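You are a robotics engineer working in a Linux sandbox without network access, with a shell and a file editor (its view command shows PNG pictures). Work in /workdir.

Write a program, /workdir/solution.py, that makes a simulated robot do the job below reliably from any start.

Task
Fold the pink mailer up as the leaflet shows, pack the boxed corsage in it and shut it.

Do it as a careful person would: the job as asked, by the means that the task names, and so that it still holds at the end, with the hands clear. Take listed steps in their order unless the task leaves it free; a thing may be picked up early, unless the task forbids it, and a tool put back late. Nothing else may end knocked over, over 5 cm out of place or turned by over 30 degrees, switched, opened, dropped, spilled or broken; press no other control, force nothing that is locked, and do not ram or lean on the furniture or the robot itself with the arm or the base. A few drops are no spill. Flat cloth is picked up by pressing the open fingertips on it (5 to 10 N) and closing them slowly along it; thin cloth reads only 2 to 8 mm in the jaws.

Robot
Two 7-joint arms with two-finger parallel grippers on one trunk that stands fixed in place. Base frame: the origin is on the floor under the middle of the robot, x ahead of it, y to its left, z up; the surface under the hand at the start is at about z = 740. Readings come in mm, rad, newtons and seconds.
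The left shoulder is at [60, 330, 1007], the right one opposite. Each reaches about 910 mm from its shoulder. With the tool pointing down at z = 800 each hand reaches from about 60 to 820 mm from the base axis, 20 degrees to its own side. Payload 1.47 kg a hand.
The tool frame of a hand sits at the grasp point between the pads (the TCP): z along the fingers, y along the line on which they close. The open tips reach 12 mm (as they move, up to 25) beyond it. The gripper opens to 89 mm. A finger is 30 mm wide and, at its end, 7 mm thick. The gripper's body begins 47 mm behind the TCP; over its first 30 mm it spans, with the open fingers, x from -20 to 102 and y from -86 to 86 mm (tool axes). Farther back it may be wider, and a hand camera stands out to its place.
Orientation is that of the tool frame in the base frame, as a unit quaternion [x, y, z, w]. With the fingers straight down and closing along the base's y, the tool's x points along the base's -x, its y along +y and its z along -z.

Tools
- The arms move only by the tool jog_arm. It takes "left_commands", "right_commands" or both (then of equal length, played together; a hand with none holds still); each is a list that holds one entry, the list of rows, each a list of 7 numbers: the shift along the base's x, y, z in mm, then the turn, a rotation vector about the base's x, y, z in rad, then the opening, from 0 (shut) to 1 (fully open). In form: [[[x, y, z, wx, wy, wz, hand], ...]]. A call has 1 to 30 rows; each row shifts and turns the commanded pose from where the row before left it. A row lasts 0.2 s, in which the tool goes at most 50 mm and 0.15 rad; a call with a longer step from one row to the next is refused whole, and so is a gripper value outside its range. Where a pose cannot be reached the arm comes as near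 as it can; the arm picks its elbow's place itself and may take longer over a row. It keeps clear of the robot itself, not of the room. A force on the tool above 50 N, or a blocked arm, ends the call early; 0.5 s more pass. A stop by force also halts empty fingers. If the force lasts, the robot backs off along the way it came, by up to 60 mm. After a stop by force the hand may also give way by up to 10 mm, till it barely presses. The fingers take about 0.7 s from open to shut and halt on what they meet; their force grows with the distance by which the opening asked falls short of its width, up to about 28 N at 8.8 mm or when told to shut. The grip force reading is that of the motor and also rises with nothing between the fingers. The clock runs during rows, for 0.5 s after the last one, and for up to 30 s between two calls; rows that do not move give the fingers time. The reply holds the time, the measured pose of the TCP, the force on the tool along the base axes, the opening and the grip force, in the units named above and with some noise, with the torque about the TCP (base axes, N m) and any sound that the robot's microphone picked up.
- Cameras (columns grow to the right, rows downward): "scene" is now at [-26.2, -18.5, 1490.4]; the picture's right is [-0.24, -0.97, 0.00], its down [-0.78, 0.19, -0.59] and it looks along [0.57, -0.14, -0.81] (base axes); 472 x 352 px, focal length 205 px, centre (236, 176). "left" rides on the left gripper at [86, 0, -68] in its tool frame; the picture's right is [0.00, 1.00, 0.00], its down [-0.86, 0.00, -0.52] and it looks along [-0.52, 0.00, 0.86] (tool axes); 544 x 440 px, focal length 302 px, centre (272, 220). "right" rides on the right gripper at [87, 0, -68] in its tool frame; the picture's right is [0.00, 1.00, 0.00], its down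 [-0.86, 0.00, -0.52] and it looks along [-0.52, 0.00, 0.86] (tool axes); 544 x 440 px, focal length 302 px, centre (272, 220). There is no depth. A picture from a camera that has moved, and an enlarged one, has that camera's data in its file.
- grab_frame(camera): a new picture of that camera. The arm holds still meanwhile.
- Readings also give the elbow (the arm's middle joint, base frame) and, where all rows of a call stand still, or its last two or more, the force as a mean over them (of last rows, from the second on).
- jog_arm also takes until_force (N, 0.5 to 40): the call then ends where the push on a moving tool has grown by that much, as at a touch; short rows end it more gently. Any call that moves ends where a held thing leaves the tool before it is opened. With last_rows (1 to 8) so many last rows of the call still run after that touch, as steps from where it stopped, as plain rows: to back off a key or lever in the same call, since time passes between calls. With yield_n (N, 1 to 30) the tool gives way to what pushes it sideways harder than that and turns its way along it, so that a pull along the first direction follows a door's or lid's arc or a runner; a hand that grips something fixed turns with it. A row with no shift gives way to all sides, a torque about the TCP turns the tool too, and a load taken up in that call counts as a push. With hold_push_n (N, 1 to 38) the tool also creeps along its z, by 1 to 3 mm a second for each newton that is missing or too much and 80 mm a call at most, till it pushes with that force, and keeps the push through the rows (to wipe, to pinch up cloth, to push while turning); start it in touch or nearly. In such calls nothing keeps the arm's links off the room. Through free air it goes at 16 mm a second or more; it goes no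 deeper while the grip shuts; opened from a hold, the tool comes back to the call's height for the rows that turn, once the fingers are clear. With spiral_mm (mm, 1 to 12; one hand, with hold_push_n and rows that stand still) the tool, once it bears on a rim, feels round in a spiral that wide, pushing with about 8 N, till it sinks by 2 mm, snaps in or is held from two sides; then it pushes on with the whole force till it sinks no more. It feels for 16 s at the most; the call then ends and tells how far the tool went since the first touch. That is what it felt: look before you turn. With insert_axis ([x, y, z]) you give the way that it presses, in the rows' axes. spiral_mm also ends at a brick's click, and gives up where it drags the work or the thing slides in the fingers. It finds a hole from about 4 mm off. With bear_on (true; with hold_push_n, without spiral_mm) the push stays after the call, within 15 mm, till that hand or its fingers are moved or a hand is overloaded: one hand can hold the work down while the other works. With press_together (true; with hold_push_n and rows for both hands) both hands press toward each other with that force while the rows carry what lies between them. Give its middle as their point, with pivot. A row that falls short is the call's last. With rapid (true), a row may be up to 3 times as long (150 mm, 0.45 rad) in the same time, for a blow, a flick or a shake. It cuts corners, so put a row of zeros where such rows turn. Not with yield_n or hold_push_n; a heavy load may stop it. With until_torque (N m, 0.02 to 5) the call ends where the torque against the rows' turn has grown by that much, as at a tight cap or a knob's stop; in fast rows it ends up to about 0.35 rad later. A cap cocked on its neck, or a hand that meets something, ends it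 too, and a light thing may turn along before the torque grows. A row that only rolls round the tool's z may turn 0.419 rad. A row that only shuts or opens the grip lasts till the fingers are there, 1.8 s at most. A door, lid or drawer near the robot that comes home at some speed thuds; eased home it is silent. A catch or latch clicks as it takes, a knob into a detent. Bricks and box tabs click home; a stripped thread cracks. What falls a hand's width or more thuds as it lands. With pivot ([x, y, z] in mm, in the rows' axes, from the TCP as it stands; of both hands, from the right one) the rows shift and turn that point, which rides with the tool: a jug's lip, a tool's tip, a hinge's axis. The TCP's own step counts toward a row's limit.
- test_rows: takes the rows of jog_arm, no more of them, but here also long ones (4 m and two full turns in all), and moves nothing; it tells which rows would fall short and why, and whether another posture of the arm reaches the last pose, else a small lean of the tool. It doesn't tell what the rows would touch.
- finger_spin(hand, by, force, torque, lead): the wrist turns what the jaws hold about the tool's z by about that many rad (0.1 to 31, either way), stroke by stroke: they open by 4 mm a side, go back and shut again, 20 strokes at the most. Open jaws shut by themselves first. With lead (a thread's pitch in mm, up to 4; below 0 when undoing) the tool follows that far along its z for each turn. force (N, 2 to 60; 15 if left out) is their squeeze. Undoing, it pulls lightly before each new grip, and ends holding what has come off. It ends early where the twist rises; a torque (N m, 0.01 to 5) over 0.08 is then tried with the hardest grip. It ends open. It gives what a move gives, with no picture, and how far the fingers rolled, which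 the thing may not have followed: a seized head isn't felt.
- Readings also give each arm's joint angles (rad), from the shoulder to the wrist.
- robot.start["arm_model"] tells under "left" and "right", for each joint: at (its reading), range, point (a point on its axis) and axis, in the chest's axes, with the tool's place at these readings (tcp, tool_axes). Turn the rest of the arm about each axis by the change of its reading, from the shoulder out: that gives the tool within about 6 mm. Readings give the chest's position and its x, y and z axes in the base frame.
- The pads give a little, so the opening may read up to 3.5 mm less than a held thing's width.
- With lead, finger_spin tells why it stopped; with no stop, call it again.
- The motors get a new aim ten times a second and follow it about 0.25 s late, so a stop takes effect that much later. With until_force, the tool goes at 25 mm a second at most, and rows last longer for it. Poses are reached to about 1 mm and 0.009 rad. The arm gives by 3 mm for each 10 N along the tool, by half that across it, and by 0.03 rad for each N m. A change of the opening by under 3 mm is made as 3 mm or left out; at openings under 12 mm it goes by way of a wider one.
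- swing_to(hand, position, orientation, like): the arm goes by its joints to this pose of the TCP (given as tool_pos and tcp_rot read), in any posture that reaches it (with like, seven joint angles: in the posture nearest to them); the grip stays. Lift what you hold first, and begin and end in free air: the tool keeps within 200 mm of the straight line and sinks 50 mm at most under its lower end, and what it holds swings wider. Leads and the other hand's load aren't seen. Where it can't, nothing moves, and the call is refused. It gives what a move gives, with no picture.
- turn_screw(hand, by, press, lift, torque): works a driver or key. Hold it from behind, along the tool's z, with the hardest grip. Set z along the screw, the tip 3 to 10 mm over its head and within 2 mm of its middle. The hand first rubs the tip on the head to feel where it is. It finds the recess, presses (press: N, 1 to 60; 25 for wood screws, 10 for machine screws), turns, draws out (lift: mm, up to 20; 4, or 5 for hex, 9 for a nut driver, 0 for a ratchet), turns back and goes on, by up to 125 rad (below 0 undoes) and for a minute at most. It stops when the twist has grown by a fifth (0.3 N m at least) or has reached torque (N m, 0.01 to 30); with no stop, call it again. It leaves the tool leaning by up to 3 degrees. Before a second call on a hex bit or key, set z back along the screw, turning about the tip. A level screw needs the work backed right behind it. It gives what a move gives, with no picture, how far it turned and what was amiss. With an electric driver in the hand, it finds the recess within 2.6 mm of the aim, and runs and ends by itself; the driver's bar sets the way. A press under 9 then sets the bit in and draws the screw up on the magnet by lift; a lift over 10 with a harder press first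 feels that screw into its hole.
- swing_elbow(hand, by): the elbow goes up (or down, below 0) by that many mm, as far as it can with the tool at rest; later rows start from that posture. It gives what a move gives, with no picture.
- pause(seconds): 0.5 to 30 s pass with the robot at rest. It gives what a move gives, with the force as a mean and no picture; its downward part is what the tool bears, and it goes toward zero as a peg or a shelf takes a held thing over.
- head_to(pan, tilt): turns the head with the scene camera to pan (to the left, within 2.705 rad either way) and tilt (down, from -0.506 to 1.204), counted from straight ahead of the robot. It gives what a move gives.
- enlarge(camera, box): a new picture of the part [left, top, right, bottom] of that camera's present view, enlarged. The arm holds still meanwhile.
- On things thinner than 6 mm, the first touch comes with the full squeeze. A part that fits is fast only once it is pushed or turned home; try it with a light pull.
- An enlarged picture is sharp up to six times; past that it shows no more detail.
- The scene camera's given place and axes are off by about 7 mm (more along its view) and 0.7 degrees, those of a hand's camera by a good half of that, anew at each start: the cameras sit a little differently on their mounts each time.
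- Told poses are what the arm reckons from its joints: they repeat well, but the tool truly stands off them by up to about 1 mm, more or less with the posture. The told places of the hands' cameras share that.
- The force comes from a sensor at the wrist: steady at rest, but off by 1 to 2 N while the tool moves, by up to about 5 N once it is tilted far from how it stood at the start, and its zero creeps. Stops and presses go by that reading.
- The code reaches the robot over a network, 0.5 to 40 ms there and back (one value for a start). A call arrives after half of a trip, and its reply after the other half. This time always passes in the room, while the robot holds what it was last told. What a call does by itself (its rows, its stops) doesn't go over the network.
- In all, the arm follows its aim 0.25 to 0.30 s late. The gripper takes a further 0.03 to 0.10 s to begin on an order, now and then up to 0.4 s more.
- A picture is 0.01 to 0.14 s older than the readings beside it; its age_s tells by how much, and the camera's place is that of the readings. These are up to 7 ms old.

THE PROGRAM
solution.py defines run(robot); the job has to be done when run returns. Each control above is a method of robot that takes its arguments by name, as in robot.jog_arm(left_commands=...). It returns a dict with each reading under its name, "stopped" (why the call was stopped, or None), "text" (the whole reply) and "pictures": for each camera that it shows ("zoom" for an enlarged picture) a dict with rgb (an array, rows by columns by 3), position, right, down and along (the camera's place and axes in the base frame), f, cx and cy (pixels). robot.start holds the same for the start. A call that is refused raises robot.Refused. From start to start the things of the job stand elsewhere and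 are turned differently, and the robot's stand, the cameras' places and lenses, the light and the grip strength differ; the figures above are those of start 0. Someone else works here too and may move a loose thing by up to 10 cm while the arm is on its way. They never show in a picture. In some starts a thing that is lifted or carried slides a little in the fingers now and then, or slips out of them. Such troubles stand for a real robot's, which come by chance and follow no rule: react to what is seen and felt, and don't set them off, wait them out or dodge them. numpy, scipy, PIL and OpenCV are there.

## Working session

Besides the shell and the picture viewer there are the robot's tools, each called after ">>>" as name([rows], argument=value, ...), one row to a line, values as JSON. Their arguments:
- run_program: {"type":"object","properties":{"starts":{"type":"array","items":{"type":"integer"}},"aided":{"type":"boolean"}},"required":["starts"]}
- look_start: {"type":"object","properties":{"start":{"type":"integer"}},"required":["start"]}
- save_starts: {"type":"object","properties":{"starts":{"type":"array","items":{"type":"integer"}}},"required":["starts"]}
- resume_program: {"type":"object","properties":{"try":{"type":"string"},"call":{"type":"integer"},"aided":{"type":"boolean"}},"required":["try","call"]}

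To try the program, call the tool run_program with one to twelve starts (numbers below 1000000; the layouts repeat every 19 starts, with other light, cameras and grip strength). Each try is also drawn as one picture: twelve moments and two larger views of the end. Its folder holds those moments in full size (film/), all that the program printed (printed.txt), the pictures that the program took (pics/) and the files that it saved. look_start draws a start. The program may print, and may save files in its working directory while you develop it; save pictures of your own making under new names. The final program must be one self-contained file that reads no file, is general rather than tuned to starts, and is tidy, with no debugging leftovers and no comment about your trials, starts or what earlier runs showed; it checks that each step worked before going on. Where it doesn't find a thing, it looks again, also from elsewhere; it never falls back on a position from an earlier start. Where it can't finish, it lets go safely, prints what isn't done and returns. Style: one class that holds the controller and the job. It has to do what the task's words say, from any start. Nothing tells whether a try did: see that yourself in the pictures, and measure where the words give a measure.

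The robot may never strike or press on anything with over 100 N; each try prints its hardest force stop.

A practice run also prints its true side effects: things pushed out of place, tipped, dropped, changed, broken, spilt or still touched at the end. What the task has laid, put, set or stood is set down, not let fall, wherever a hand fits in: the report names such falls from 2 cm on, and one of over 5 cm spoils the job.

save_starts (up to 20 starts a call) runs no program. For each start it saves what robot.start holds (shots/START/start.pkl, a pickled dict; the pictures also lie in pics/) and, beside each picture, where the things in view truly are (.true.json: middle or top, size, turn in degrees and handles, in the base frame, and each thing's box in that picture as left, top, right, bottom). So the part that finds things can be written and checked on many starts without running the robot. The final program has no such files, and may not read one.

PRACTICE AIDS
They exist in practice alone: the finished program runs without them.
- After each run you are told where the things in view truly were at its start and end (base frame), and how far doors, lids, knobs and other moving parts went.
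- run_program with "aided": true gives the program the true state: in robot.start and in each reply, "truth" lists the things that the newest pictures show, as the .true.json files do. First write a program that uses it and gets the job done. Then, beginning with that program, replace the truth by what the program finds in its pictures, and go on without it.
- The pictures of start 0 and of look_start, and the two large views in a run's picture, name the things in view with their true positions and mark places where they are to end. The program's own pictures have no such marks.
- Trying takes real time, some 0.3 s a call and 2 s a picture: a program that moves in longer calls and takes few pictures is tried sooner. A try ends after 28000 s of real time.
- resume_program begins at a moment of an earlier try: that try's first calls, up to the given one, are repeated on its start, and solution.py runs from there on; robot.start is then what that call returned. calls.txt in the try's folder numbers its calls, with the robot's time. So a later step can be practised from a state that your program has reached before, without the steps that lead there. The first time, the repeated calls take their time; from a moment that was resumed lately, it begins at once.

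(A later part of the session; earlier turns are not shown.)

>>> run_program(starts=[1,2,3,4], aided=true)

```text
start 1: the program ran to its end; ended at 530 s after 314 calls; force stops 0; side effects: none; picture: runs/083_start1/film.png
truly, at the start (base frame, mm): pink mailer middle [421.0, 32.0, 741.0], turned -53.0 degrees; boxed corsage middle [538.0, -266.0, 757.0], turned 90.0 degrees; pink mailer inside top [425.0, 34.0, 743.0], turned -53.0 degrees; pink mailer left back ear middle [421.0, 174.0, 741.0], turned to 0.0 degrees (shut 90.0, open 0.0); pink mailer left lid wing middle [497.0, 217.0, 741.0], turned to 0.0 degrees (shut 90.0, open 0.0); pink mailer left outer wall middle [348.0, 130.0, 741.0], turned to -0.0 degrees (shut 90.0, open 0.0); pink mailer back wall middle [491.0, 83.0, 741.0], turned to -0.0 degrees (shut 90.0, open 0.0); pink mailer left wall top middle [328.0, 157.0, 741.0], turned to 0.0 degrees (shut 90.0, open 0.0); pink mailer left inner wall middle [309.0, 183.0, 741.0], turned to 0.0 degrees (shut 90.0, open 0.0); pink mailer lid middle [558.0, 133.0, 741.0], turned to -0.0 degrees (shut 90.0, open 0.0); pink mailer left front ear middle [285.0, 73.0, 741.0], turned to -0.0 degrees (shut 90.0, open 0.0); pink mailer tuck flap middle [623.0, 181.0, 741.0], turned to -0.0 degrees (shut 90.0, open 0.0); pink mailer front wall middle [353.0, -19.0, 741.0], turned to 0.0 degrees (shut 90.0, open 0.0); pink mailer right back ear middle [558.0, -10.0, 741.0], turned to 0.0 degrees (shut 90.0, open 0.0); pink mailer right lid wing middle [621.0, 51.0, 741.0], turned to 0.0 degrees (shut 90.0, open 0.0); pink mailer right front ear middle [422.0, -111.0, 741.0], turned to -0.0 degrees (shut 90.0, open 0.0)
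truly, at the end (base frame, mm): pink mailer middle [418.0, 137.0, 741.0], turned -90.0 degrees; boxed corsage middle [414.0, 132.0, 760.0], turned 89.0 degrees; pink mailer right wall top middle [418.0, 47.0, 801.0], turned to 85.6 degrees (shut 90.0, open 0.0); pink mailer right outer wall middle [417.0, 43.0, 771.0], turned to 89.5 degrees (shut 90.0, open 0.0); pink mailer right lid wing middle [418.0, 55.0, 776.0], turned to 89.0 degrees (shut 90.0, open 0.0); pink mailer right front ear middle [386.0, 47.0, 770.0], turned to 89.5 degrees (shut 90.0, open 0.0); pink mailer right inner wall middle [418.0, 51.0, 772.0], turned to 93.6 degrees (shut 90.0, open 0.0); pink mailer right back ear middle [449.0, 47.0, 769.0], turned to 89.5 degrees (shut 90.0, open 0.0); pink mailer left wall top middle [419.0, 227.0, 801.0], turned to 88.2 degrees (shut 90.0, open 0.0); pink mailer lid middle [419.0, 137.0, 798.0], turned to 91.3 degrees (shut 90.0, open 0.0); pink mailer left outer wall middle [419.0, 230.0, 771.0], turned to 89.5 degrees (shut 90.0, open 0.0); pink mailer left lid wing middle [420.0, 219.0, 777.0], turned to 89.0 degrees (shut 90.0, open 0.0); pink mailer left inner wall middle [419.0, 223.0, 772.0], turned to 91.1 degrees (shut 90.0, open 0.0); pink mailer front wall middle [361.0, 137.0, 771.0], turned to 89.3 degrees (shut 90.0, open 0.0); pink mailer tuck flap middle [364.0, 137.0, 770.0], turned to 88.2 degrees (shut 90.0, open 0.0); pink mailer back wall middle [474.0, 136.0, 771.0], turned to 91.1 degrees (shut 90.0, open 0.0)
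truly, parts that move: pink mailer left back ear turns from 90 (shut) to 0 (open) degrees: 0 at the start, -3.6 to 157.6 on the way, 89.5 at the end; pink mailer left lid wing turns from 90 (shut) to 0 (open) degrees: 0 at the start, -1.1 to 149.6 on the way, 89 at the end; pink mailer left outer wall turns from 90 (shut) to 0 (open) degrees: -0 at the start, -2.3 to 90.5 on the way, 89.5 at the end; pink mailer back wall turns from 90 (shut) to 0 (open) degrees: -0 at the start, -0 to 137 on the way, 91.1 at the end; pink mailer left wall top turns from 90 (shut) to 0 (open) degrees: 0 at the start, -0.2 to 94.9 on the way, 88.2 at the end; pink mailer left inner wall turns from 90 (shut) to 0 (open) degrees: 0 at the start, 0 to 133.4 on the way, 91.1 at the end; pink mailer lid turns from 90 (shut) to 0 (open) degrees: -0 at the start, -54.7 to 91.4 on the way, 91.3 at the end; pink mailer left front ear turns from 90 (shut) to 0 (open) degrees: -0 at the start, -7.5 to 157.3 on the way, 89.5 at the end

start 2: the program ran to its end; ended at 537 s after 321 calls; force stops 0; side effects: none; picture: runs/083_start2/film.png
truly, at the start (base frame, mm): pink mailer middle [451.0, 28.0, 741.0], turned -59.0 degrees; boxed corsage middle [577.0, -295.0, 757.0], turned 108.0 degrees; pink mailer inside top [455.0, 30.0, 743.0], turned -59.0 degrees; pink mailer right front ear middle [438.0, -114.0, 741.0], turned to -0.0 degrees (shut 90.0, open 0.0); pink mailer right inner wall middle [549.0, -132.0, 741.0], turned to 0.0 degrees (shut 90.0, open 0.0); pink mailer right wall top middle [532.0, -105.0, 741.0], turned to 0.0 degrees (shut 90.0, open 0.0); pink mailer right outer wall middle [515.0, -77.0, 741.0], turned to -0.0 degrees (shut 90.0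, open 0.0); pink mailer left outer wall middle [387.0, 133.0, 741.0], turned to -0.0 degrees (shut 90.0, open 0.0); pink mailer front wall middle [378.0, -16.0, 741.0], turned to 0.0 degrees (shut 90.0, open 0.0); pink mailer left wall top middle [370.0, 161.0, 741.0], turned to 0.0 degrees (shut 90.0, open 0.0); pink mailer left front ear middle [319.0, 82.0, 741.0], turned to -0.0 degrees (shut 90.0, open 0.0); pink mailer left inner wall middle [353.0, 189.0, 741.0], turned to 0.0 degrees (shut 90.0, open 0.0); pink mailer left back ear middle [464.0, 170.0, 741.0], turned to 0.0 degrees (shut 90.0, open 0.0); pink mailer back wall middle [525.0, 73.0, 741.0], turned to -0.0 degrees (shut 90.0, open 0.0); pink mailer right back ear middle [583.0, -26.0, 741.0], turned to 0.0 degrees (shut 90.0, open 0.0); pink mailer left lid wing middle [544.0, 206.0, 741.0], turned to 0.0 degrees (shut 90.0, open 0.0)
truly, at the end (base frame, mm): pink mailer middle [419.0, 133.0, 741.0], turned -89.0 degrees; boxed corsage middle [415.0, 131.0, 760.0], turned 92.0 degrees; pink mailer right wall top middle [420.0, 43.0, 801.0], turned to 86.1 degrees (shut 90.0, open 0.0); pink mailer right lid wing middle [421.0, 51.0, 776.0], turned to 89.0 degrees (shut 90.0, open 0.0); pink mailer right outer wall middle [421.0, 39.0, 771.0], turned to 89.5 degrees (shut 90.0, open 0.0); pink mailer right inner wall middle [420.0, 47.0, 772.0], turned to 93.2 degrees (shut 90.0, open 0.0); pink mailer right back ear middle [452.0, 43.0, 769.0], turned to 89.5 degrees (shut 90.0, open 0.0); pink mailer left wall top middle [418.0, 223.0, 801.0], turned to 87.3 degrees (shut 90.0, open 0.0); pink mailer lid middle [420.0, 133.0, 798.0], turned to 91.5 degrees (shut 90.0, open 0.0); pink mailer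 left outer wall middle [418.0, 227.0, 771.0], turned to 89.5 degrees (shut 90.0, open 0.0); pink mailer left lid wing middle [419.0, 215.0, 777.0], turned to 89.0 degrees (shut 90.0, open 0.0); pink mailer left inner wall middle [418.0, 219.0, 772.0], turned to 92.0 degrees (shut 90.0, open 0.0); pink mailer front wall middle [362.0, 132.0, 771.0], turned to 89.4 degrees (shut 90.0, open 0.0); pink mailer tuck flap middle [365.0, 132.0, 770.0], turned to 88.0 degrees (shut 90.0, open 0.0); pink mailer back wall middle [475.0, 134.0, 771.0], turned to 90.9 degrees (shut 90.0, open 0.0)
truly, parts that move: pink mailer right front ear turns from 90 (shut) to 0 (open) degrees: -0 at the start, -10.2 to 155 on the way, 89.5 at the end; pink mailer right inner wall turns from 90 (shut) to 0 (open) degrees: 0 at the start, 0 to 133.3 on the way, 93.2 at the end; pink mailer right wall top turns from 90 (shut) to 0 (open) degrees: 0 at the start, 0 to 94.9 on the way, 86.1 at the end; pink mailer right outer wall turns from 90 (shut) to 0 (open) degrees: -0 at the start, -0.1 to 90.5 on the way, 89.5 at the end; pink mailer left outer wall turns from 90 (shut) to 0 (open) degrees: -0 at the start, -1.8 to 90.5 on the way, 89.5 at the end; pink mailer front wall turns from 90 (shut) to 0 (open) degrees: 0 at the start, 0 to 139.7 on the way, 89.4 at the end; pink mailer left wall top turns from 90 (shut) to 0 (open) degrees: 0 at the start, 0 to 94.9 on the way, 87.3 at the end; pink mailer left front ear turns from 90 (shut) to 0 (open) degrees: -0 at the start, -10.2 to 157.2 on the way, 89.6 at the end

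start 3: the program ran to its end; ended at 500 s after 336 calls; force stops 1, the hardest at 50 N; side effects: none; picture: runs/083_start3/film.png
truly, at the start (base frame, mm): pink mailer middle [344.0, 89.0, 741.0], turned -97.0 degrees; boxed corsage middle [502.0, -124.0, 757.0], turned 157.0 degrees; pink mailer inside top [348.0, 88.0, 743.0], turned -97.0 degrees; pink mailer right back ear middle [413.0, -36.0, 741.0], turned to 0.0 degrees (shut 90.0, open 0.0); pink mailer right lid wing middle [501.0, -35.0, 741.0], turned to 0.0 degrees (shut 90.0, open 0.0); pink mailer right inner wall middle [320.0, -98.0, 741.0], turned to 0.0 degrees (shut 90.0, open 0.0); pink mailer right wall top middle [324.0, -66.0, 741.0], turned to 0.0 degrees (shut 90.0, open 0.0); pink mailer right outer wall middle [328.0, -33.0, 741.0], turned to -0.0 degrees (shut 90.0, open 0.0); pink mailer left inner wall middle [367.0, 275.0, 741.0], turned to 0.0 degrees (shut 90.0, open 0.0); pink mailer left wall top middle [363.0, 243.0, 741.0], turned to 0.0 degrees (shut 90.0, open 0.0); pink mailer left outer wall middle [359.0, 211.0, 741.0], turned to -0.0 degrees (shut 90.0, open 0.0); pink mailer left back ear middle [442.0, 192.0, 741.0], turned to 0.0 degrees (shut 90.0, open 0.0); pink mailer left front ear middle [274.0, 213.0, 741.0], turned to -0.0 degrees (shut 90.0, open 0.0); pink mailer lid middle [513.0, 67.0, 741.0], turned to -0.0 degrees (shut 90.0, open 0.0); pink mailer back wall middle [429.0, 78.0, 741.0], turned to -0.0 degrees (shut 90.0, open 0.0); pink mailer left lid wing middle [527.0, 170.0, 741.0], turned to 0.0 degrees (shut 90.0, open 0.0)
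truly, at the end (base frame, mm): pink mailer middle [416.0, 143.0, 741.0], turned -87.0 degrees; boxed corsage middle [502.0, -124.0, 757.0], turned 157.0 degrees; pink mailer inside top [420.0, 143.0, 743.0], turned -87.0 degrees; pink mailer left lid wing middle [475.0, 229.0, 860.0], turned to 88.8 degrees (shut 90.0, open 0.0); pink mailer left wall top middle [411.0, 233.0, 801.0], turned to 87.6 degrees (shut 90.0, open 0.0); pink mailer left outer wall middle [411.0, 237.0, 771.0], turned to 89.5 degrees (shut 90.0, open 0.0); pink mailer left inner wall middle [411.0, 229.0, 772.0], turned to 91.7 degrees (shut 90.0, open 0.0); pink mailer right lid wing middle [484.0, 64.0, 860.0], turned to 87.4 degrees (shut 90.0, open 0.0); pink mailer lid middle [498.0, 148.0, 849.0], turned to -26.8 degrees (shut 90.0, open 0.0); pink mailer tuck flap middle [510.0, 148.0, 920.0], turned to 57.8 degrees (shut 90.0, open 0.0); pink mailer right wall top middle [421.0, 53.0, 801.0], turned to 87.6 degrees (shut 90.0, open 0.0); pink mailer back wall middle [473.0, 146.0, 771.0], turned to 89.4 degrees (shut 90.0, open 0.0); pink mailer right outer wall middle [421.0, 50.0, 771.0], turned to 89.5 degrees (shut 90.0, open 0.0); pink mailer right inner wall middle [421.0, 57.0, 772.0], turned to 91.7 degrees (shut 90.0, open 0.0); pink mailer right front ear middle [390.0, 51.0, 769.0], turned to 89.5 degrees (shut 90.0, open 0.0); pink mailer front wall middle [360.0, 140.0, 771.0], turned to 90.4 degrees (shut 90.0, open 0.0)
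truly, parts that move: pink mailer right back ear turns from 90 (shut) to 0 (open) degrees: 0 at the start, -1.1 to 157.5 on the way, 89.5 at the end; pink mailer right lid wing turns from 90 (shut) to 0 (open) degrees: 0 at the start, 0 to 149.3 on the way, 87.4 at the end; pink mailer right inner wall turns from 90 (shut) to 0 (open) degrees: 0 at the start, 0 to 133.4 on the way, 91.7 at the end; pink mailer right wall top turns from 90 (shut) to 0 (open) degrees: 0 at the start, -0.1 to 94.9 on the way, 87.6 at the end; pink mailer right outer wall turns from 90 (shut) to 0 (open) degrees: -0 at the start, -0.1 to 90.5 on the way, 89.5 at the end; pink mailer left inner wall turns from 90 (shut) to 0 (open) degrees: 0 at the start, 0 to 134 on the way, 91.7 at the end; pink mailer left wall top turns from 90 (shut) to 0 (open) degrees: 0 at the start, -0.4 to 94.9 on the way, 87.6 at the end; pink mailer left outer wall turns from 90 (shut) to 0 (open) degrees: -0 at the start, -1.5 to 90.5 on the way, 89.5 at the end

start 4: the program ran to its end; ended at 488 s after 320 calls; force stops 0; side effects: none; picture: runs/083_start4/film.png
truly, at the start (base frame, mm): pink mailer middle [467.0, 86.0, 741.0], turned -88.0 degrees; boxed corsage middle [622.0, -156.0, 757.0], turned -15.0 degrees; pink mailer inside top [471.0, 87.0, 743.0], turned -88.0 degrees; pink mailer left front ear middle [377.0, 197.0, 741.0], turned to -0.0 degrees (shut 90.0, open 0.0); pink mailer right inner wall middle [475.0, -102.0, 741.0], turned to 0.0 degrees (shut 90.0, open 0.0); pink mailer left wall top middle [460.0, 242.0, 741.0], turned to 0.0 degrees (shut 90.0, open 0.0); pink mailer left outer wall middle [461.0, 209.0, 741.0], turned to -0.0 degrees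 (shut 90.0, open 0.0); pink mailer right wall top middle [473.0, -69.0, 741.0], turned to 0.0 degrees (shut 90.0, open 0.0); pink mailer left inner wall middle [459.0, 274.0, 741.0], turned to 0.0 degrees (shut 90.0, open 0.0); pink mailer right outer wall middle [472.0, -37.0, 741.0], turned to -0.0 degrees (shut 90.0, open 0.0); pink mailer right front ear middle [387.0, -32.0, 741.0], turned to -0.0 degrees (shut 90.0, open 0.0); pink mailer left back ear middle [546.0, 205.0, 741.0], turned to 0.0 degrees (shut 90.0, open 0.0); pink mailer front wall middle [381.0, 83.0, 741.0], turned to 0.0 degrees (shut 90.0, open 0.0); pink mailer right back ear middle [556.0, -25.0, 741.0], turned to 0.0 degrees (shut 90.0, open 0.0); pink mailer back wall middle [553.0, 90.0, 741.0], turned to -0.0 degrees (shut 90.0, open 0.0); pink mailer left lid wing middle [633.0, 197.0, 741.0], turned to 0.0 degrees (shut 90.0, open 0.0)
truly, at the end (base frame, mm): pink mailer middle [423.0, 139.0, 741.0], turned -90.0 degrees; boxed corsage middle [622.0, -156.0, 757.0], turned -15.0 degrees; pink mailer inside top [427.0, 139.0, 743.0], turned -90.0 degrees; pink mailer left lid wing middle [486.0, 222.0, 860.0], turned to 87.7 degrees (shut 90.0, open 0.0); pink mailer left wall top middle [423.0, 229.0, 801.0], turned to 88.3 degrees (shut 90.0, open 0.0); pink mailer left outer wall middle [423.0, 233.0, 771.0], turned to 89.5 degrees (shut 90.0, open 0.0); pink mailer left inner wall middle [423.0, 226.0, 772.0], turned to 91.0 degrees (shut 90.0, open 0.0); pink mailer lid middle [505.0, 139.0, 850.0], turned to -26.3 degrees (shut 90.0, open 0.0); pink mailer tuck flap middle [517.0, 139.0, 921.0], turned to 56.9 degrees (shut 90.0, open 0.0); pink mailer back wall middle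 [480.0, 139.0, 771.0], turned to 89.3 degrees (shut 90.0, open 0.0); pink mailer front wall middle [367.0, 139.0, 771.0], turned to 90.4 degrees (shut 90.0, open 0.0); pink mailer right lid wing middle [486.0, 55.0, 860.0], turned to 85.8 degrees (shut 90.0, open 0.0); mailer leaflet middle [846.0, 29.0, 873.0], turned -106.0 degrees; pink mailer right wall top middle [423.0, 49.0, 801.0], turned to 87.1 degrees (shut 90.0, open 0.0); pink mailer right outer wall middle [423.0, 46.0, 771.0], turned to 89.5 degrees (shut 90.0, open 0.0); pink mailer right inner wall middle [423.0, 53.0, 772.0], turned to 92.2 degrees (shut 90.0, open 0.0)
truly, parts that move: pink mailer left front ear turns from 90 (shut) to 0 (open) degrees: -0 at the start, -11 to 159.2 on the way, 89.5 at the end; pink mailer right inner wall turns from 90 (shut) to 0 (open) degrees: 0 at the start, 0 to 131.1 on the way, 92.2 at the end; pink mailer left wall top turns from 90 (shut) to 0 (open) degrees: 0 at the start, 0 to 94.9 on the way, 88.3 at the end; pink mailer left outer wall turns from 90 (shut) to 0 (open) degrees: -0 at the start, -1.5 to 90.5 on the way, 89.5 at the end; pink mailer right wall top turns from 90 (shut) to 0 (open) degrees: 0 at the start, -0.2 to 94.8 on the way, 87.1 at the end; pink mailer left inner wall turns from 90 (shut) to 0 (open) degrees: 0 at the start, 0 to 132.9 on the way, 91 at the end; pink mailer right outer wall turns from 90 (shut) to 0 (open) degrees: -0 at the start, -0.1 to 90.6 on the way, 89.5 at the end; pink mailer right front ear turns from 90 (shut) to 0 (open) degrees: -0 at the start, -11 to 156.2 on the way, 89.5 at the end
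```

```bash
cd /workdir && for s in 3 4; do echo == $s; grep -v "plan [lr]" runs/083_start$s/log.txt | grep -n "SEE\|SPOT\|STOP\|OFF\|TROUB\|corsage\|edge\|errs\|searched\|ELBOW\|flicked\|renew" | sed 's/ [a-z]*=-\?[0-9]*\( \|$\)/ /g; s/  */ /g' | cut -c1-150 | head -60; done
```

```text
== 3
1:[25 29s] edge 232.0 0.66 | d[-0.9 -0.5] 0.2 
6:STOP 54 stopped in row 5 (left hand): the force on the tool passed its limit at 50 N (the readings are from after the stop); the
7:[57 70s] hold renewed l[23.4 28. 4.6] F[-0.2 -0.9 34.6] w0 | d[4.3 0.5] 0.9 
8:[58 71s] flicked 0.6 r[-36.3 -35.3 51.5] F[ 0.1 -0. -0.2] w89 | d[4.3 0.5] 0.9 
9:OFF 64 right [-4.8 0.4 1.6] 0.016 [-6.8 -3.9 5. ] 
10:[64 78s] flicked 0.2 r[-38.2 -34.7 52.7] F[-6.8 -3.9 5. ] w89 | d[2. 0.4] 1.3 
13:[79 106s] flicked 0.8 r[124.5 -96.8 107.9] F[ 4.3 -1.5 1.1] w89 fw=82 rlw=3 | d[-1.5 -0.3] -0.1 
25:OFF 144 right [ 0.8 -0.4 -5.5] 0.018 [ 0.4 -0. 0. ] 
30:[166 265s] flicked 0.8 r[ -23.1 -143.9 59.9] F[-1. -4. 6.7] w65 fw=76 lfe=93 rfe=92 rwt=8 | d[-0.6 1.8] 0.3 
33:STOP 175 stopped in row 3 (left hand): the held thing left the tool; the commanded pose is now the measured one
34:OFF 175 left [ 0.5 -3.2 -10.7] 0.008 [0.8 0.3 1.7] 
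48:[216 342s] flicked 0.7 l[-23.5 144.4 59.5] F[-0.6 3.3 5.5] w65 fw=91 lwt=10 | d[-1.4 -2.2] -0.3 
65: SPOT 280 [ 507. -125.4 740. ] -202 [0.8700000047683716, 0.07999999821186066, 0.41999998688697815] (array([ 5. , -1.4, 0. ]), np.float64(1.0))
66: SPOT 281 [361.5 220.6 740. ] -135 [0.9599999785423279, -0.1599999964237213, 0.09000000357627869] (array([-140.5, 344.6, 0. ]), np.float64(68.0))
67:ELBOW 282 [79.1, -356.9, 1303.1]
68: SPOT 285 [ 502.5 -123.4 740. ] -204 [0.7599999904632568, 0.5099999904632568, 0.5600000023841858] (array([0.5, 0.6, 0. ]), np.float64(-1.0))
69:[285 464s] corsage at [ 73.9 -267.5 0. ] -204 fw=90 liw=92 rlw=87 tf=58 | d[-0.9 2.4] 0.6 
70: SPOT 288 [ 503. -123.4 740. ] -203 [0.3499999940395355, 0.5699999928474426, 0.7099999785423279] (array([1. , 0.6, 0. ]), np.float64(0.0))
71: SPOT 290 [ 504.5 -123.9 740. ] -203 [0.2800000011920929, 0.5, 0.3499999940395355] (array([2.5, 0.1, 0. ]), np.float64(0.0))
72: SPOT 292 [ 503.5 -122.9 740. ] -203 [0.3499999940395355, 0.5799999833106995, 0.699999988079071] (array([1.5, 1.1, 0. ]), np.float64(0.0))
73:[292 473s] corsage at [ 75. -267. 0.] -203 lid=-27 lwt=88 rwt=88 | d[-1. 2.4] 0.6 
74: SPOT 294 [ 503.5 -123.9 740. ] -203 [0.3700000047683716, 0.6399999856948853, 0.6800000071525574] (array([1.5, 0.1, 0. ]), np.float64(0.0))
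75: SPOT 296 [ 505. -123.9 740. ] -203 [0.3199999928474426, 0.47999998927116394, 0.3400000035762787] (array([3. , 0.1, 0. ]), np.float64(0.0))
76: SPOT 298 [ 502. -123.4 740. ] -203 [0.3700000047683716, 0.5899999737739563, 0.7200000286102295] (array([-0. , 0.6, 0. ]), np.float64(0.0))
77:[298 477s] corsage at [ 73.4 -267.4 0. ] -203 lid=-27 lwt=88 rwt=88 | d[-1. 2.4] 0.6 
78: SPOT 300 [ 502.5 -122.9 740. ] -203 [0.30000001192092896, 0.6100000143051147, 0.7200000286102295] (array([0.5, 1.1, 0. ]), np.float64(0.0))
79: SPOT 302 [ 504.5 -123.9 740. ] -202 [0.27000001072883606, 0.5099999904632568, 0.3799999952316284] (array([2.5, 0.1, 0. ]), np.float64(1.0))
80: SPOT 304 [ 502. -123.4 740. ] -203 [0.3199999928474426, 0.5799999833106995, 0.7099999785423279] (array([-0. , 0.6, 0. ]), np.float64(0.0))
81:[304 481s] corsage at [ 73.4 -267.4 0. ] -203 lid=-27 lwt=88 rwt=88 | d[-1. 2.4] 0.6 
82: SPOT 306 [ 502.5 -123.4 740. ] -203 [0.3400000035762787, 0.5699999928474426, 0.7200000286102295] (array([0.5, 0.6, 0. ]), np.float64(0.0))
83: SPOT 308 [ 504.5 -123.9 740. ] -203 [0.3199999928474426, 0.47999998927116394, 0.3400000035762787] (array([2.5, 0.1, 0. ]), np.float64(0.0))
84: SPOT 310 [ 502. -123.4 740. ] -203 [0.3400000035762787, 0.6100000143051147, 0.7300000190734863] (array([-0. , 0.6, 0. ]), np.float64(0.0))
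85:[310 484s] corsage at [ 73.4 -267.4 0. ] -203 lid=-27 lwt=88 rwt=88 | d[-1. 2.4] 0.6 
86: SPOT 312 [ 502.5 -123.4 740. ] -203 [0.3700000047683716, 0.5799999833106995, 0.7300000190734863] (array([0.5, 0.6, 0. ]), np.float64(0.0))
87: SPOT 314 [ 504.5 -123.9 740. ] -203 [0.3400000035762787, 0.44999998807907104, 0.3499999940395355] (array([2.5, 0.1, 0. ]), np.float64(0.0))
88: SPOT 316 [ 504. -123.9 740. ] -203 [0.25999999046325684, 0.6299999952316284, 0.699999988079071] (array([2. , 0.1, 0. ]), np.float64(0.0))
89:[316 488s] corsage at [ 75.4 -268. 0. ] -203 lid=-27 lwt=88 rwt=88 | d[-1. 2.4] 0.6 
90: SPOT 318 [ 502.5 -123.4 740. ] -203 [0.3799999952316284, 0.6200000047683716, 0.7099999785423279] (array([0.5, 0.6, 0. ]), np.float64(0.0))
91: SPOT 320 [ 504.5 -123.9 740. ] -203 [0.27000001072883606, 0.5099999904632568, 0.36000001430511475] (array([2.5, 0.1, 0. ]), np.float64(0.0))
92: SPOT 322 [ 502. -123.4 740. ] -203 [0.3400000035762787, 0.550000011920929, 0.7300000190734863] (array([-0. , 0.6, 0. ]), np.float64(0.0))
93:[322 492s] corsage at [ 73.4 -267.4 0. ] -203 lid=-27 lwt=88 rwt=88 | d[-1. 2.4] 0.6 
94: SPOT 324 [ 503. -123.9 740. ] -203 [0.2800000011920929, 0.6499999761581421, 0.7099999785423279] (array([1. , 0.1, 0. ]), np.float64(0.0))
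95: SPOT 326 [ 504.5 -123.9 740. ] -203 [0.27000001072883606, 0.5199999809265137, 0.3499999940395355] (array([2.5, 0.1, 0. ]), np.float64(0.0))
96: SPOT 328 [ 503. -123.4 740. ] -205 [0.30000001192092896, 0.7400000095367432, 0.6600000262260437] (array([1. , 0.6, 0. ]), np.float64(-2.0))
97:[328 495s] corsage at [ 74.4 -267.5 0. ] -205 lid=-27 lwt=88 rwt=88 | d[-1. 2.4] 0.6 
98: SPOT 330 [ 503. -123.4 740. ] -204 [0.28999999165534973, 0.6700000166893005, 0.6700000166893005] (array([1. , 0.6, 0. ]), np.float64(-1.0))
99: SPOT 332 [ 505. -124.4 740. ] -203 [0.33000001311302185, 0.46000000834465027, 0.3100000023841858] (array([ 3. , -0.4, 0. ]), np.float64(0.0))
100:TROUBLE RuntimeError('the corsage is not in the mailer') Traceback (most recent call last):
111: raise RuntimeError('the corsage is not in the mailer')
112:RuntimeError: the corsage is not in the mailer
115:errs [ 1. 0.2 -0.1] [0.4 0.3 0.1]
== 4
1:[25 31s] edge 281.0 0.88 | d[-0.9 1. ] -0.0 
6:[54 69s] flicked 0.1 r[-39.4 -35.7 52. ] F[-7. -3.7 5.5] w89 | d[1.2 0.9] 0.7 
9:[69 96s] flicked -0.2 r[123.1 -96.7 106.9] F[ 4.1 -1.1 1. ] w89 fw=82 rlw=3 | d[-2.7 0.8] -0.5 
12:OFF 78 left [ 2.6 -2.2 -5.3] 0.027 [0.1 0.1 0. ] 
22:OFF 135 right [-0.7 -1.9 -5.2] 0.017 [0.2 0.1 0.2] 
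27:[157 262s] flicked 0.6 r[ -24. -143.4 60. ] F[-1.2 -4. 6.3] w66 fw=76 lfe=94 rfe=92 rwt=9 | d[-0.2 1.7] -0.0 
30:STOP 166 stopped in row 3 (left hand): the held thing left the tool; the commanded pose is now the measured one
45:[207 337s] flicked 0.5 l[-23.1 144.3 59.9] F[-0.4 4.2 7.2] w66 fw=91 lwt=8 | d[-0.8 -1.9] -0.2 
62: SPOT 270 [ 623. -156.6 740. ] -126 [0.7300000190734863, 0.1899999976158142, 0.14000000059604645] (array([ 1. , -0.6, 0. ]), np.float64(69.0))
63: SPOT 271 [375. 66.9 740. ] -89 [0.9800000190734863, -0.23999999463558197, 0.20999999344348907] (array([-247. , 222.9, 0. ]), np.float64(-74.0))
64:ELBOW 272 [102.2, -376.0, 1298.1]
65: SPOT 275 [ 623.5 -158.1 740. ] -196 [1.0, 0.4000000059604645, 0.5600000023841858] (array([ 1.5, -2.1, 0. ]), np.float64(-1.0))
66:[275 459s] corsage at [ 203.4 -293.8 0. ] -196 fw=90 llw=88 rlw=86 tf=57 | d[-1.2 0.7] 0.8 
67: SPOT 278 [ 637.5 -155.1 740. ] -56 [0.3199999928474426, 0.3199999928474426, 0.20999999344348907] (array([15.5, 0.9, 0. ]), np.float64(-41.0))
68: SPOT 280 [ 624. -158.6 740. ] -195 [0.23000000417232513, 0.5799999833106995, 0.5699999928474426] (array([ 2. , -2.6, 0. ]), np.float64(0.0))
69:[280 466s] corsage at [ 203.9 -294.3 0. ] -195 fw=90 llw=88 rlw=86 | d[-1.3 0.7] 0.7 
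70: SPOT 282 [ 623.5 -158.1 740. ] -195 [0.27000001072883606, 0.6200000047683716, 0.6000000238418579] (array([ 1.5, -2.1, 0. ]), np.float64(0.0))
71: SPOT 284 [ 637.5 -154.1 740. ] -56 [0.28999999165534973, 0.25, 0.17000000178813934] (array([15.5, 1.9, 0. ]), np.float64(-41.0))
72: SPOT 286 [ 624. -158.6 740. ] -195 [0.20999999344348907, 0.5600000023841858, 0.5699999928474426] (array([ 2. , -2.6, 0. ]), np.float64(0.0))
73:[286 470s] corsage at [ 203.9 -294.3 0. ] -195 fw=90 llw=88 rlw=86 | d[-1.3 0.7] 0.7 
74: SPOT 288 [ 637.5 -154.6 740. ] -54 [0.25999999046325684, 0.33000001311302185, 0.17000000178813934] (array([15.5, 1.4, 0. ]), np.float64(-39.0))
75: SPOT 290 [730. -97.1 740. ] -159 [1.0, -0.3199999928474426, 0.2199999988079071] (array([108. , 58.9, 0. ]), np.float64(36.0))
76: SPOT 291 [ 625. -158.1 740. ] -196 [0.9800000190734863, 0.38999998569488525, 0.5400000214576721] (array([ 3. , -2.1, 0. ]), np.float64(-1.0))
77:[291 472s] corsage at [ 204.9 -293.8 0. ] -196 fw=90 llw=88 rlw=86 | d[-1.3 0.7] 0.7 
78: SPOT 293 [ 623.5 -158.6 740. ] -195 [0.23000000417232513, 0.6000000238418579, 0.5799999833106995] (array([ 1.5, -2.6, 0. ]), np.float64(0.0))
79: SPOT 295 [ 637.5 -154.6 740. ] -56 [0.25999999046325684, 0.30000001192092896, 0.17000000178813934] (array([15.5, 1.4, 0. ]), np.float64(-41.0))
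80: SPOT 297 [ 623.5 -159.1 740. ] -195 [0.25999999046325684, 0.6200000047683716, 0.5899999737739563] (array([ 1.5, -3.1, 0. ]), np.float64(0.0))
81:[297 475s] corsage at [ 203.4 -294.8 0. ] -195 fw=90 llw=88 rlw=86 | d[-1.3 0.7] 0.7 
82: SPOT 299 [ 638. -154.6 740. ] -54 [0.3100000023841858, 0.33000001311302185, 0.15000000596046448] (array([16. , 1.4, 0. ]), np.float64(-39.0))
83: SPOT 301 [ 620.5 -158.6 740. ] -197 [0.23999999463558197, 0.5, 0.6000000238418579] (array([-1.5, -2.6, 0. ]), np.float64(-2.0))
84:[301 477s] corsage at [ 200.4 -294.4 0. ] -197 fw=90 llw=88 rlw=86 | d[-1.3 0.7] 0.7 
85: SPOT 303 [ 624. -158.6 740. ] -195 [0.17000000178813934, 0.6000000238418579, 0.6000000238418579] (array([ 2. , -2.6, 0. ]), np.float64(0.0))
86: SPOT 305 [ 637.5 -153.6 740. ] -56 [0.25, 0.30000001192092896, 0.17000000178813934] (array([15.5, 2.4, 0. ]), np.float64(-41.0))
87: SPOT 307 [ 621. -158.1 740. ] -196 [0.23999999463558197, 0.44999998807907104, 0.6499999761581421] (array([-1. , -2.1, 0. ]), np.float64(-1.0))
88:[307 482s] corsage at [ 200.9 -293.9 0. ] -196 fw=90 llw=88 rlw=86 | d[-1.3 0.7] 0.7 
89: SPOT 309 [ 637.5 -154.6 740. ] -56 [0.25, 0.3100000023841858, 0.18000000715255737] (array([15.5, 1.4, 0. ]), np.float64(-41.0))
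90: SPOT 311 [ 728.5 -117.1 740. ] -180 [1.0, -0.1899999976158142, 0.11999999731779099] (array([106.5, 38.9, 0. ]), np.float64(15.0))
91: SPOT 312 [ 625. -158.1 740. ] -195 [1.0, 0.33000001311302185, 0.5299999713897705] (array([ 3. , -2.1, 0. ]), np.float64(0.0))
92:[312 484s] corsage at [ 204.9 -293.8 0. ] -195 fw=90 llw=88 rlw=86 | d[-1.3 0.7] 0.7 
93: SPOT 314 [ 623.5 -158.6 740. ] -196 [0.28999999165534973, 0.5600000023841858, 0.5799999833106995] (array([ 1.5, -2.6, 0. ]), np.float64(-1.0))
94: SPOT 316 [ 638. -153.6 740. ] -56 [0.2199999988079071, 0.3199999928474426, 0.20000000298023224] (array([16. , 2.4, 0. ]), np.float64(-41.0))
95:TROUBLE RuntimeError('the corsage is not in the mailer') Traceback (most recent call last):
106: raise RuntimeError('the corsage is not in the mailer')
107:RuntimeError: the corsage is not in the mailer
110:errs [ 1. -0.5 0. ] [0.4 0.3 0.1]
```

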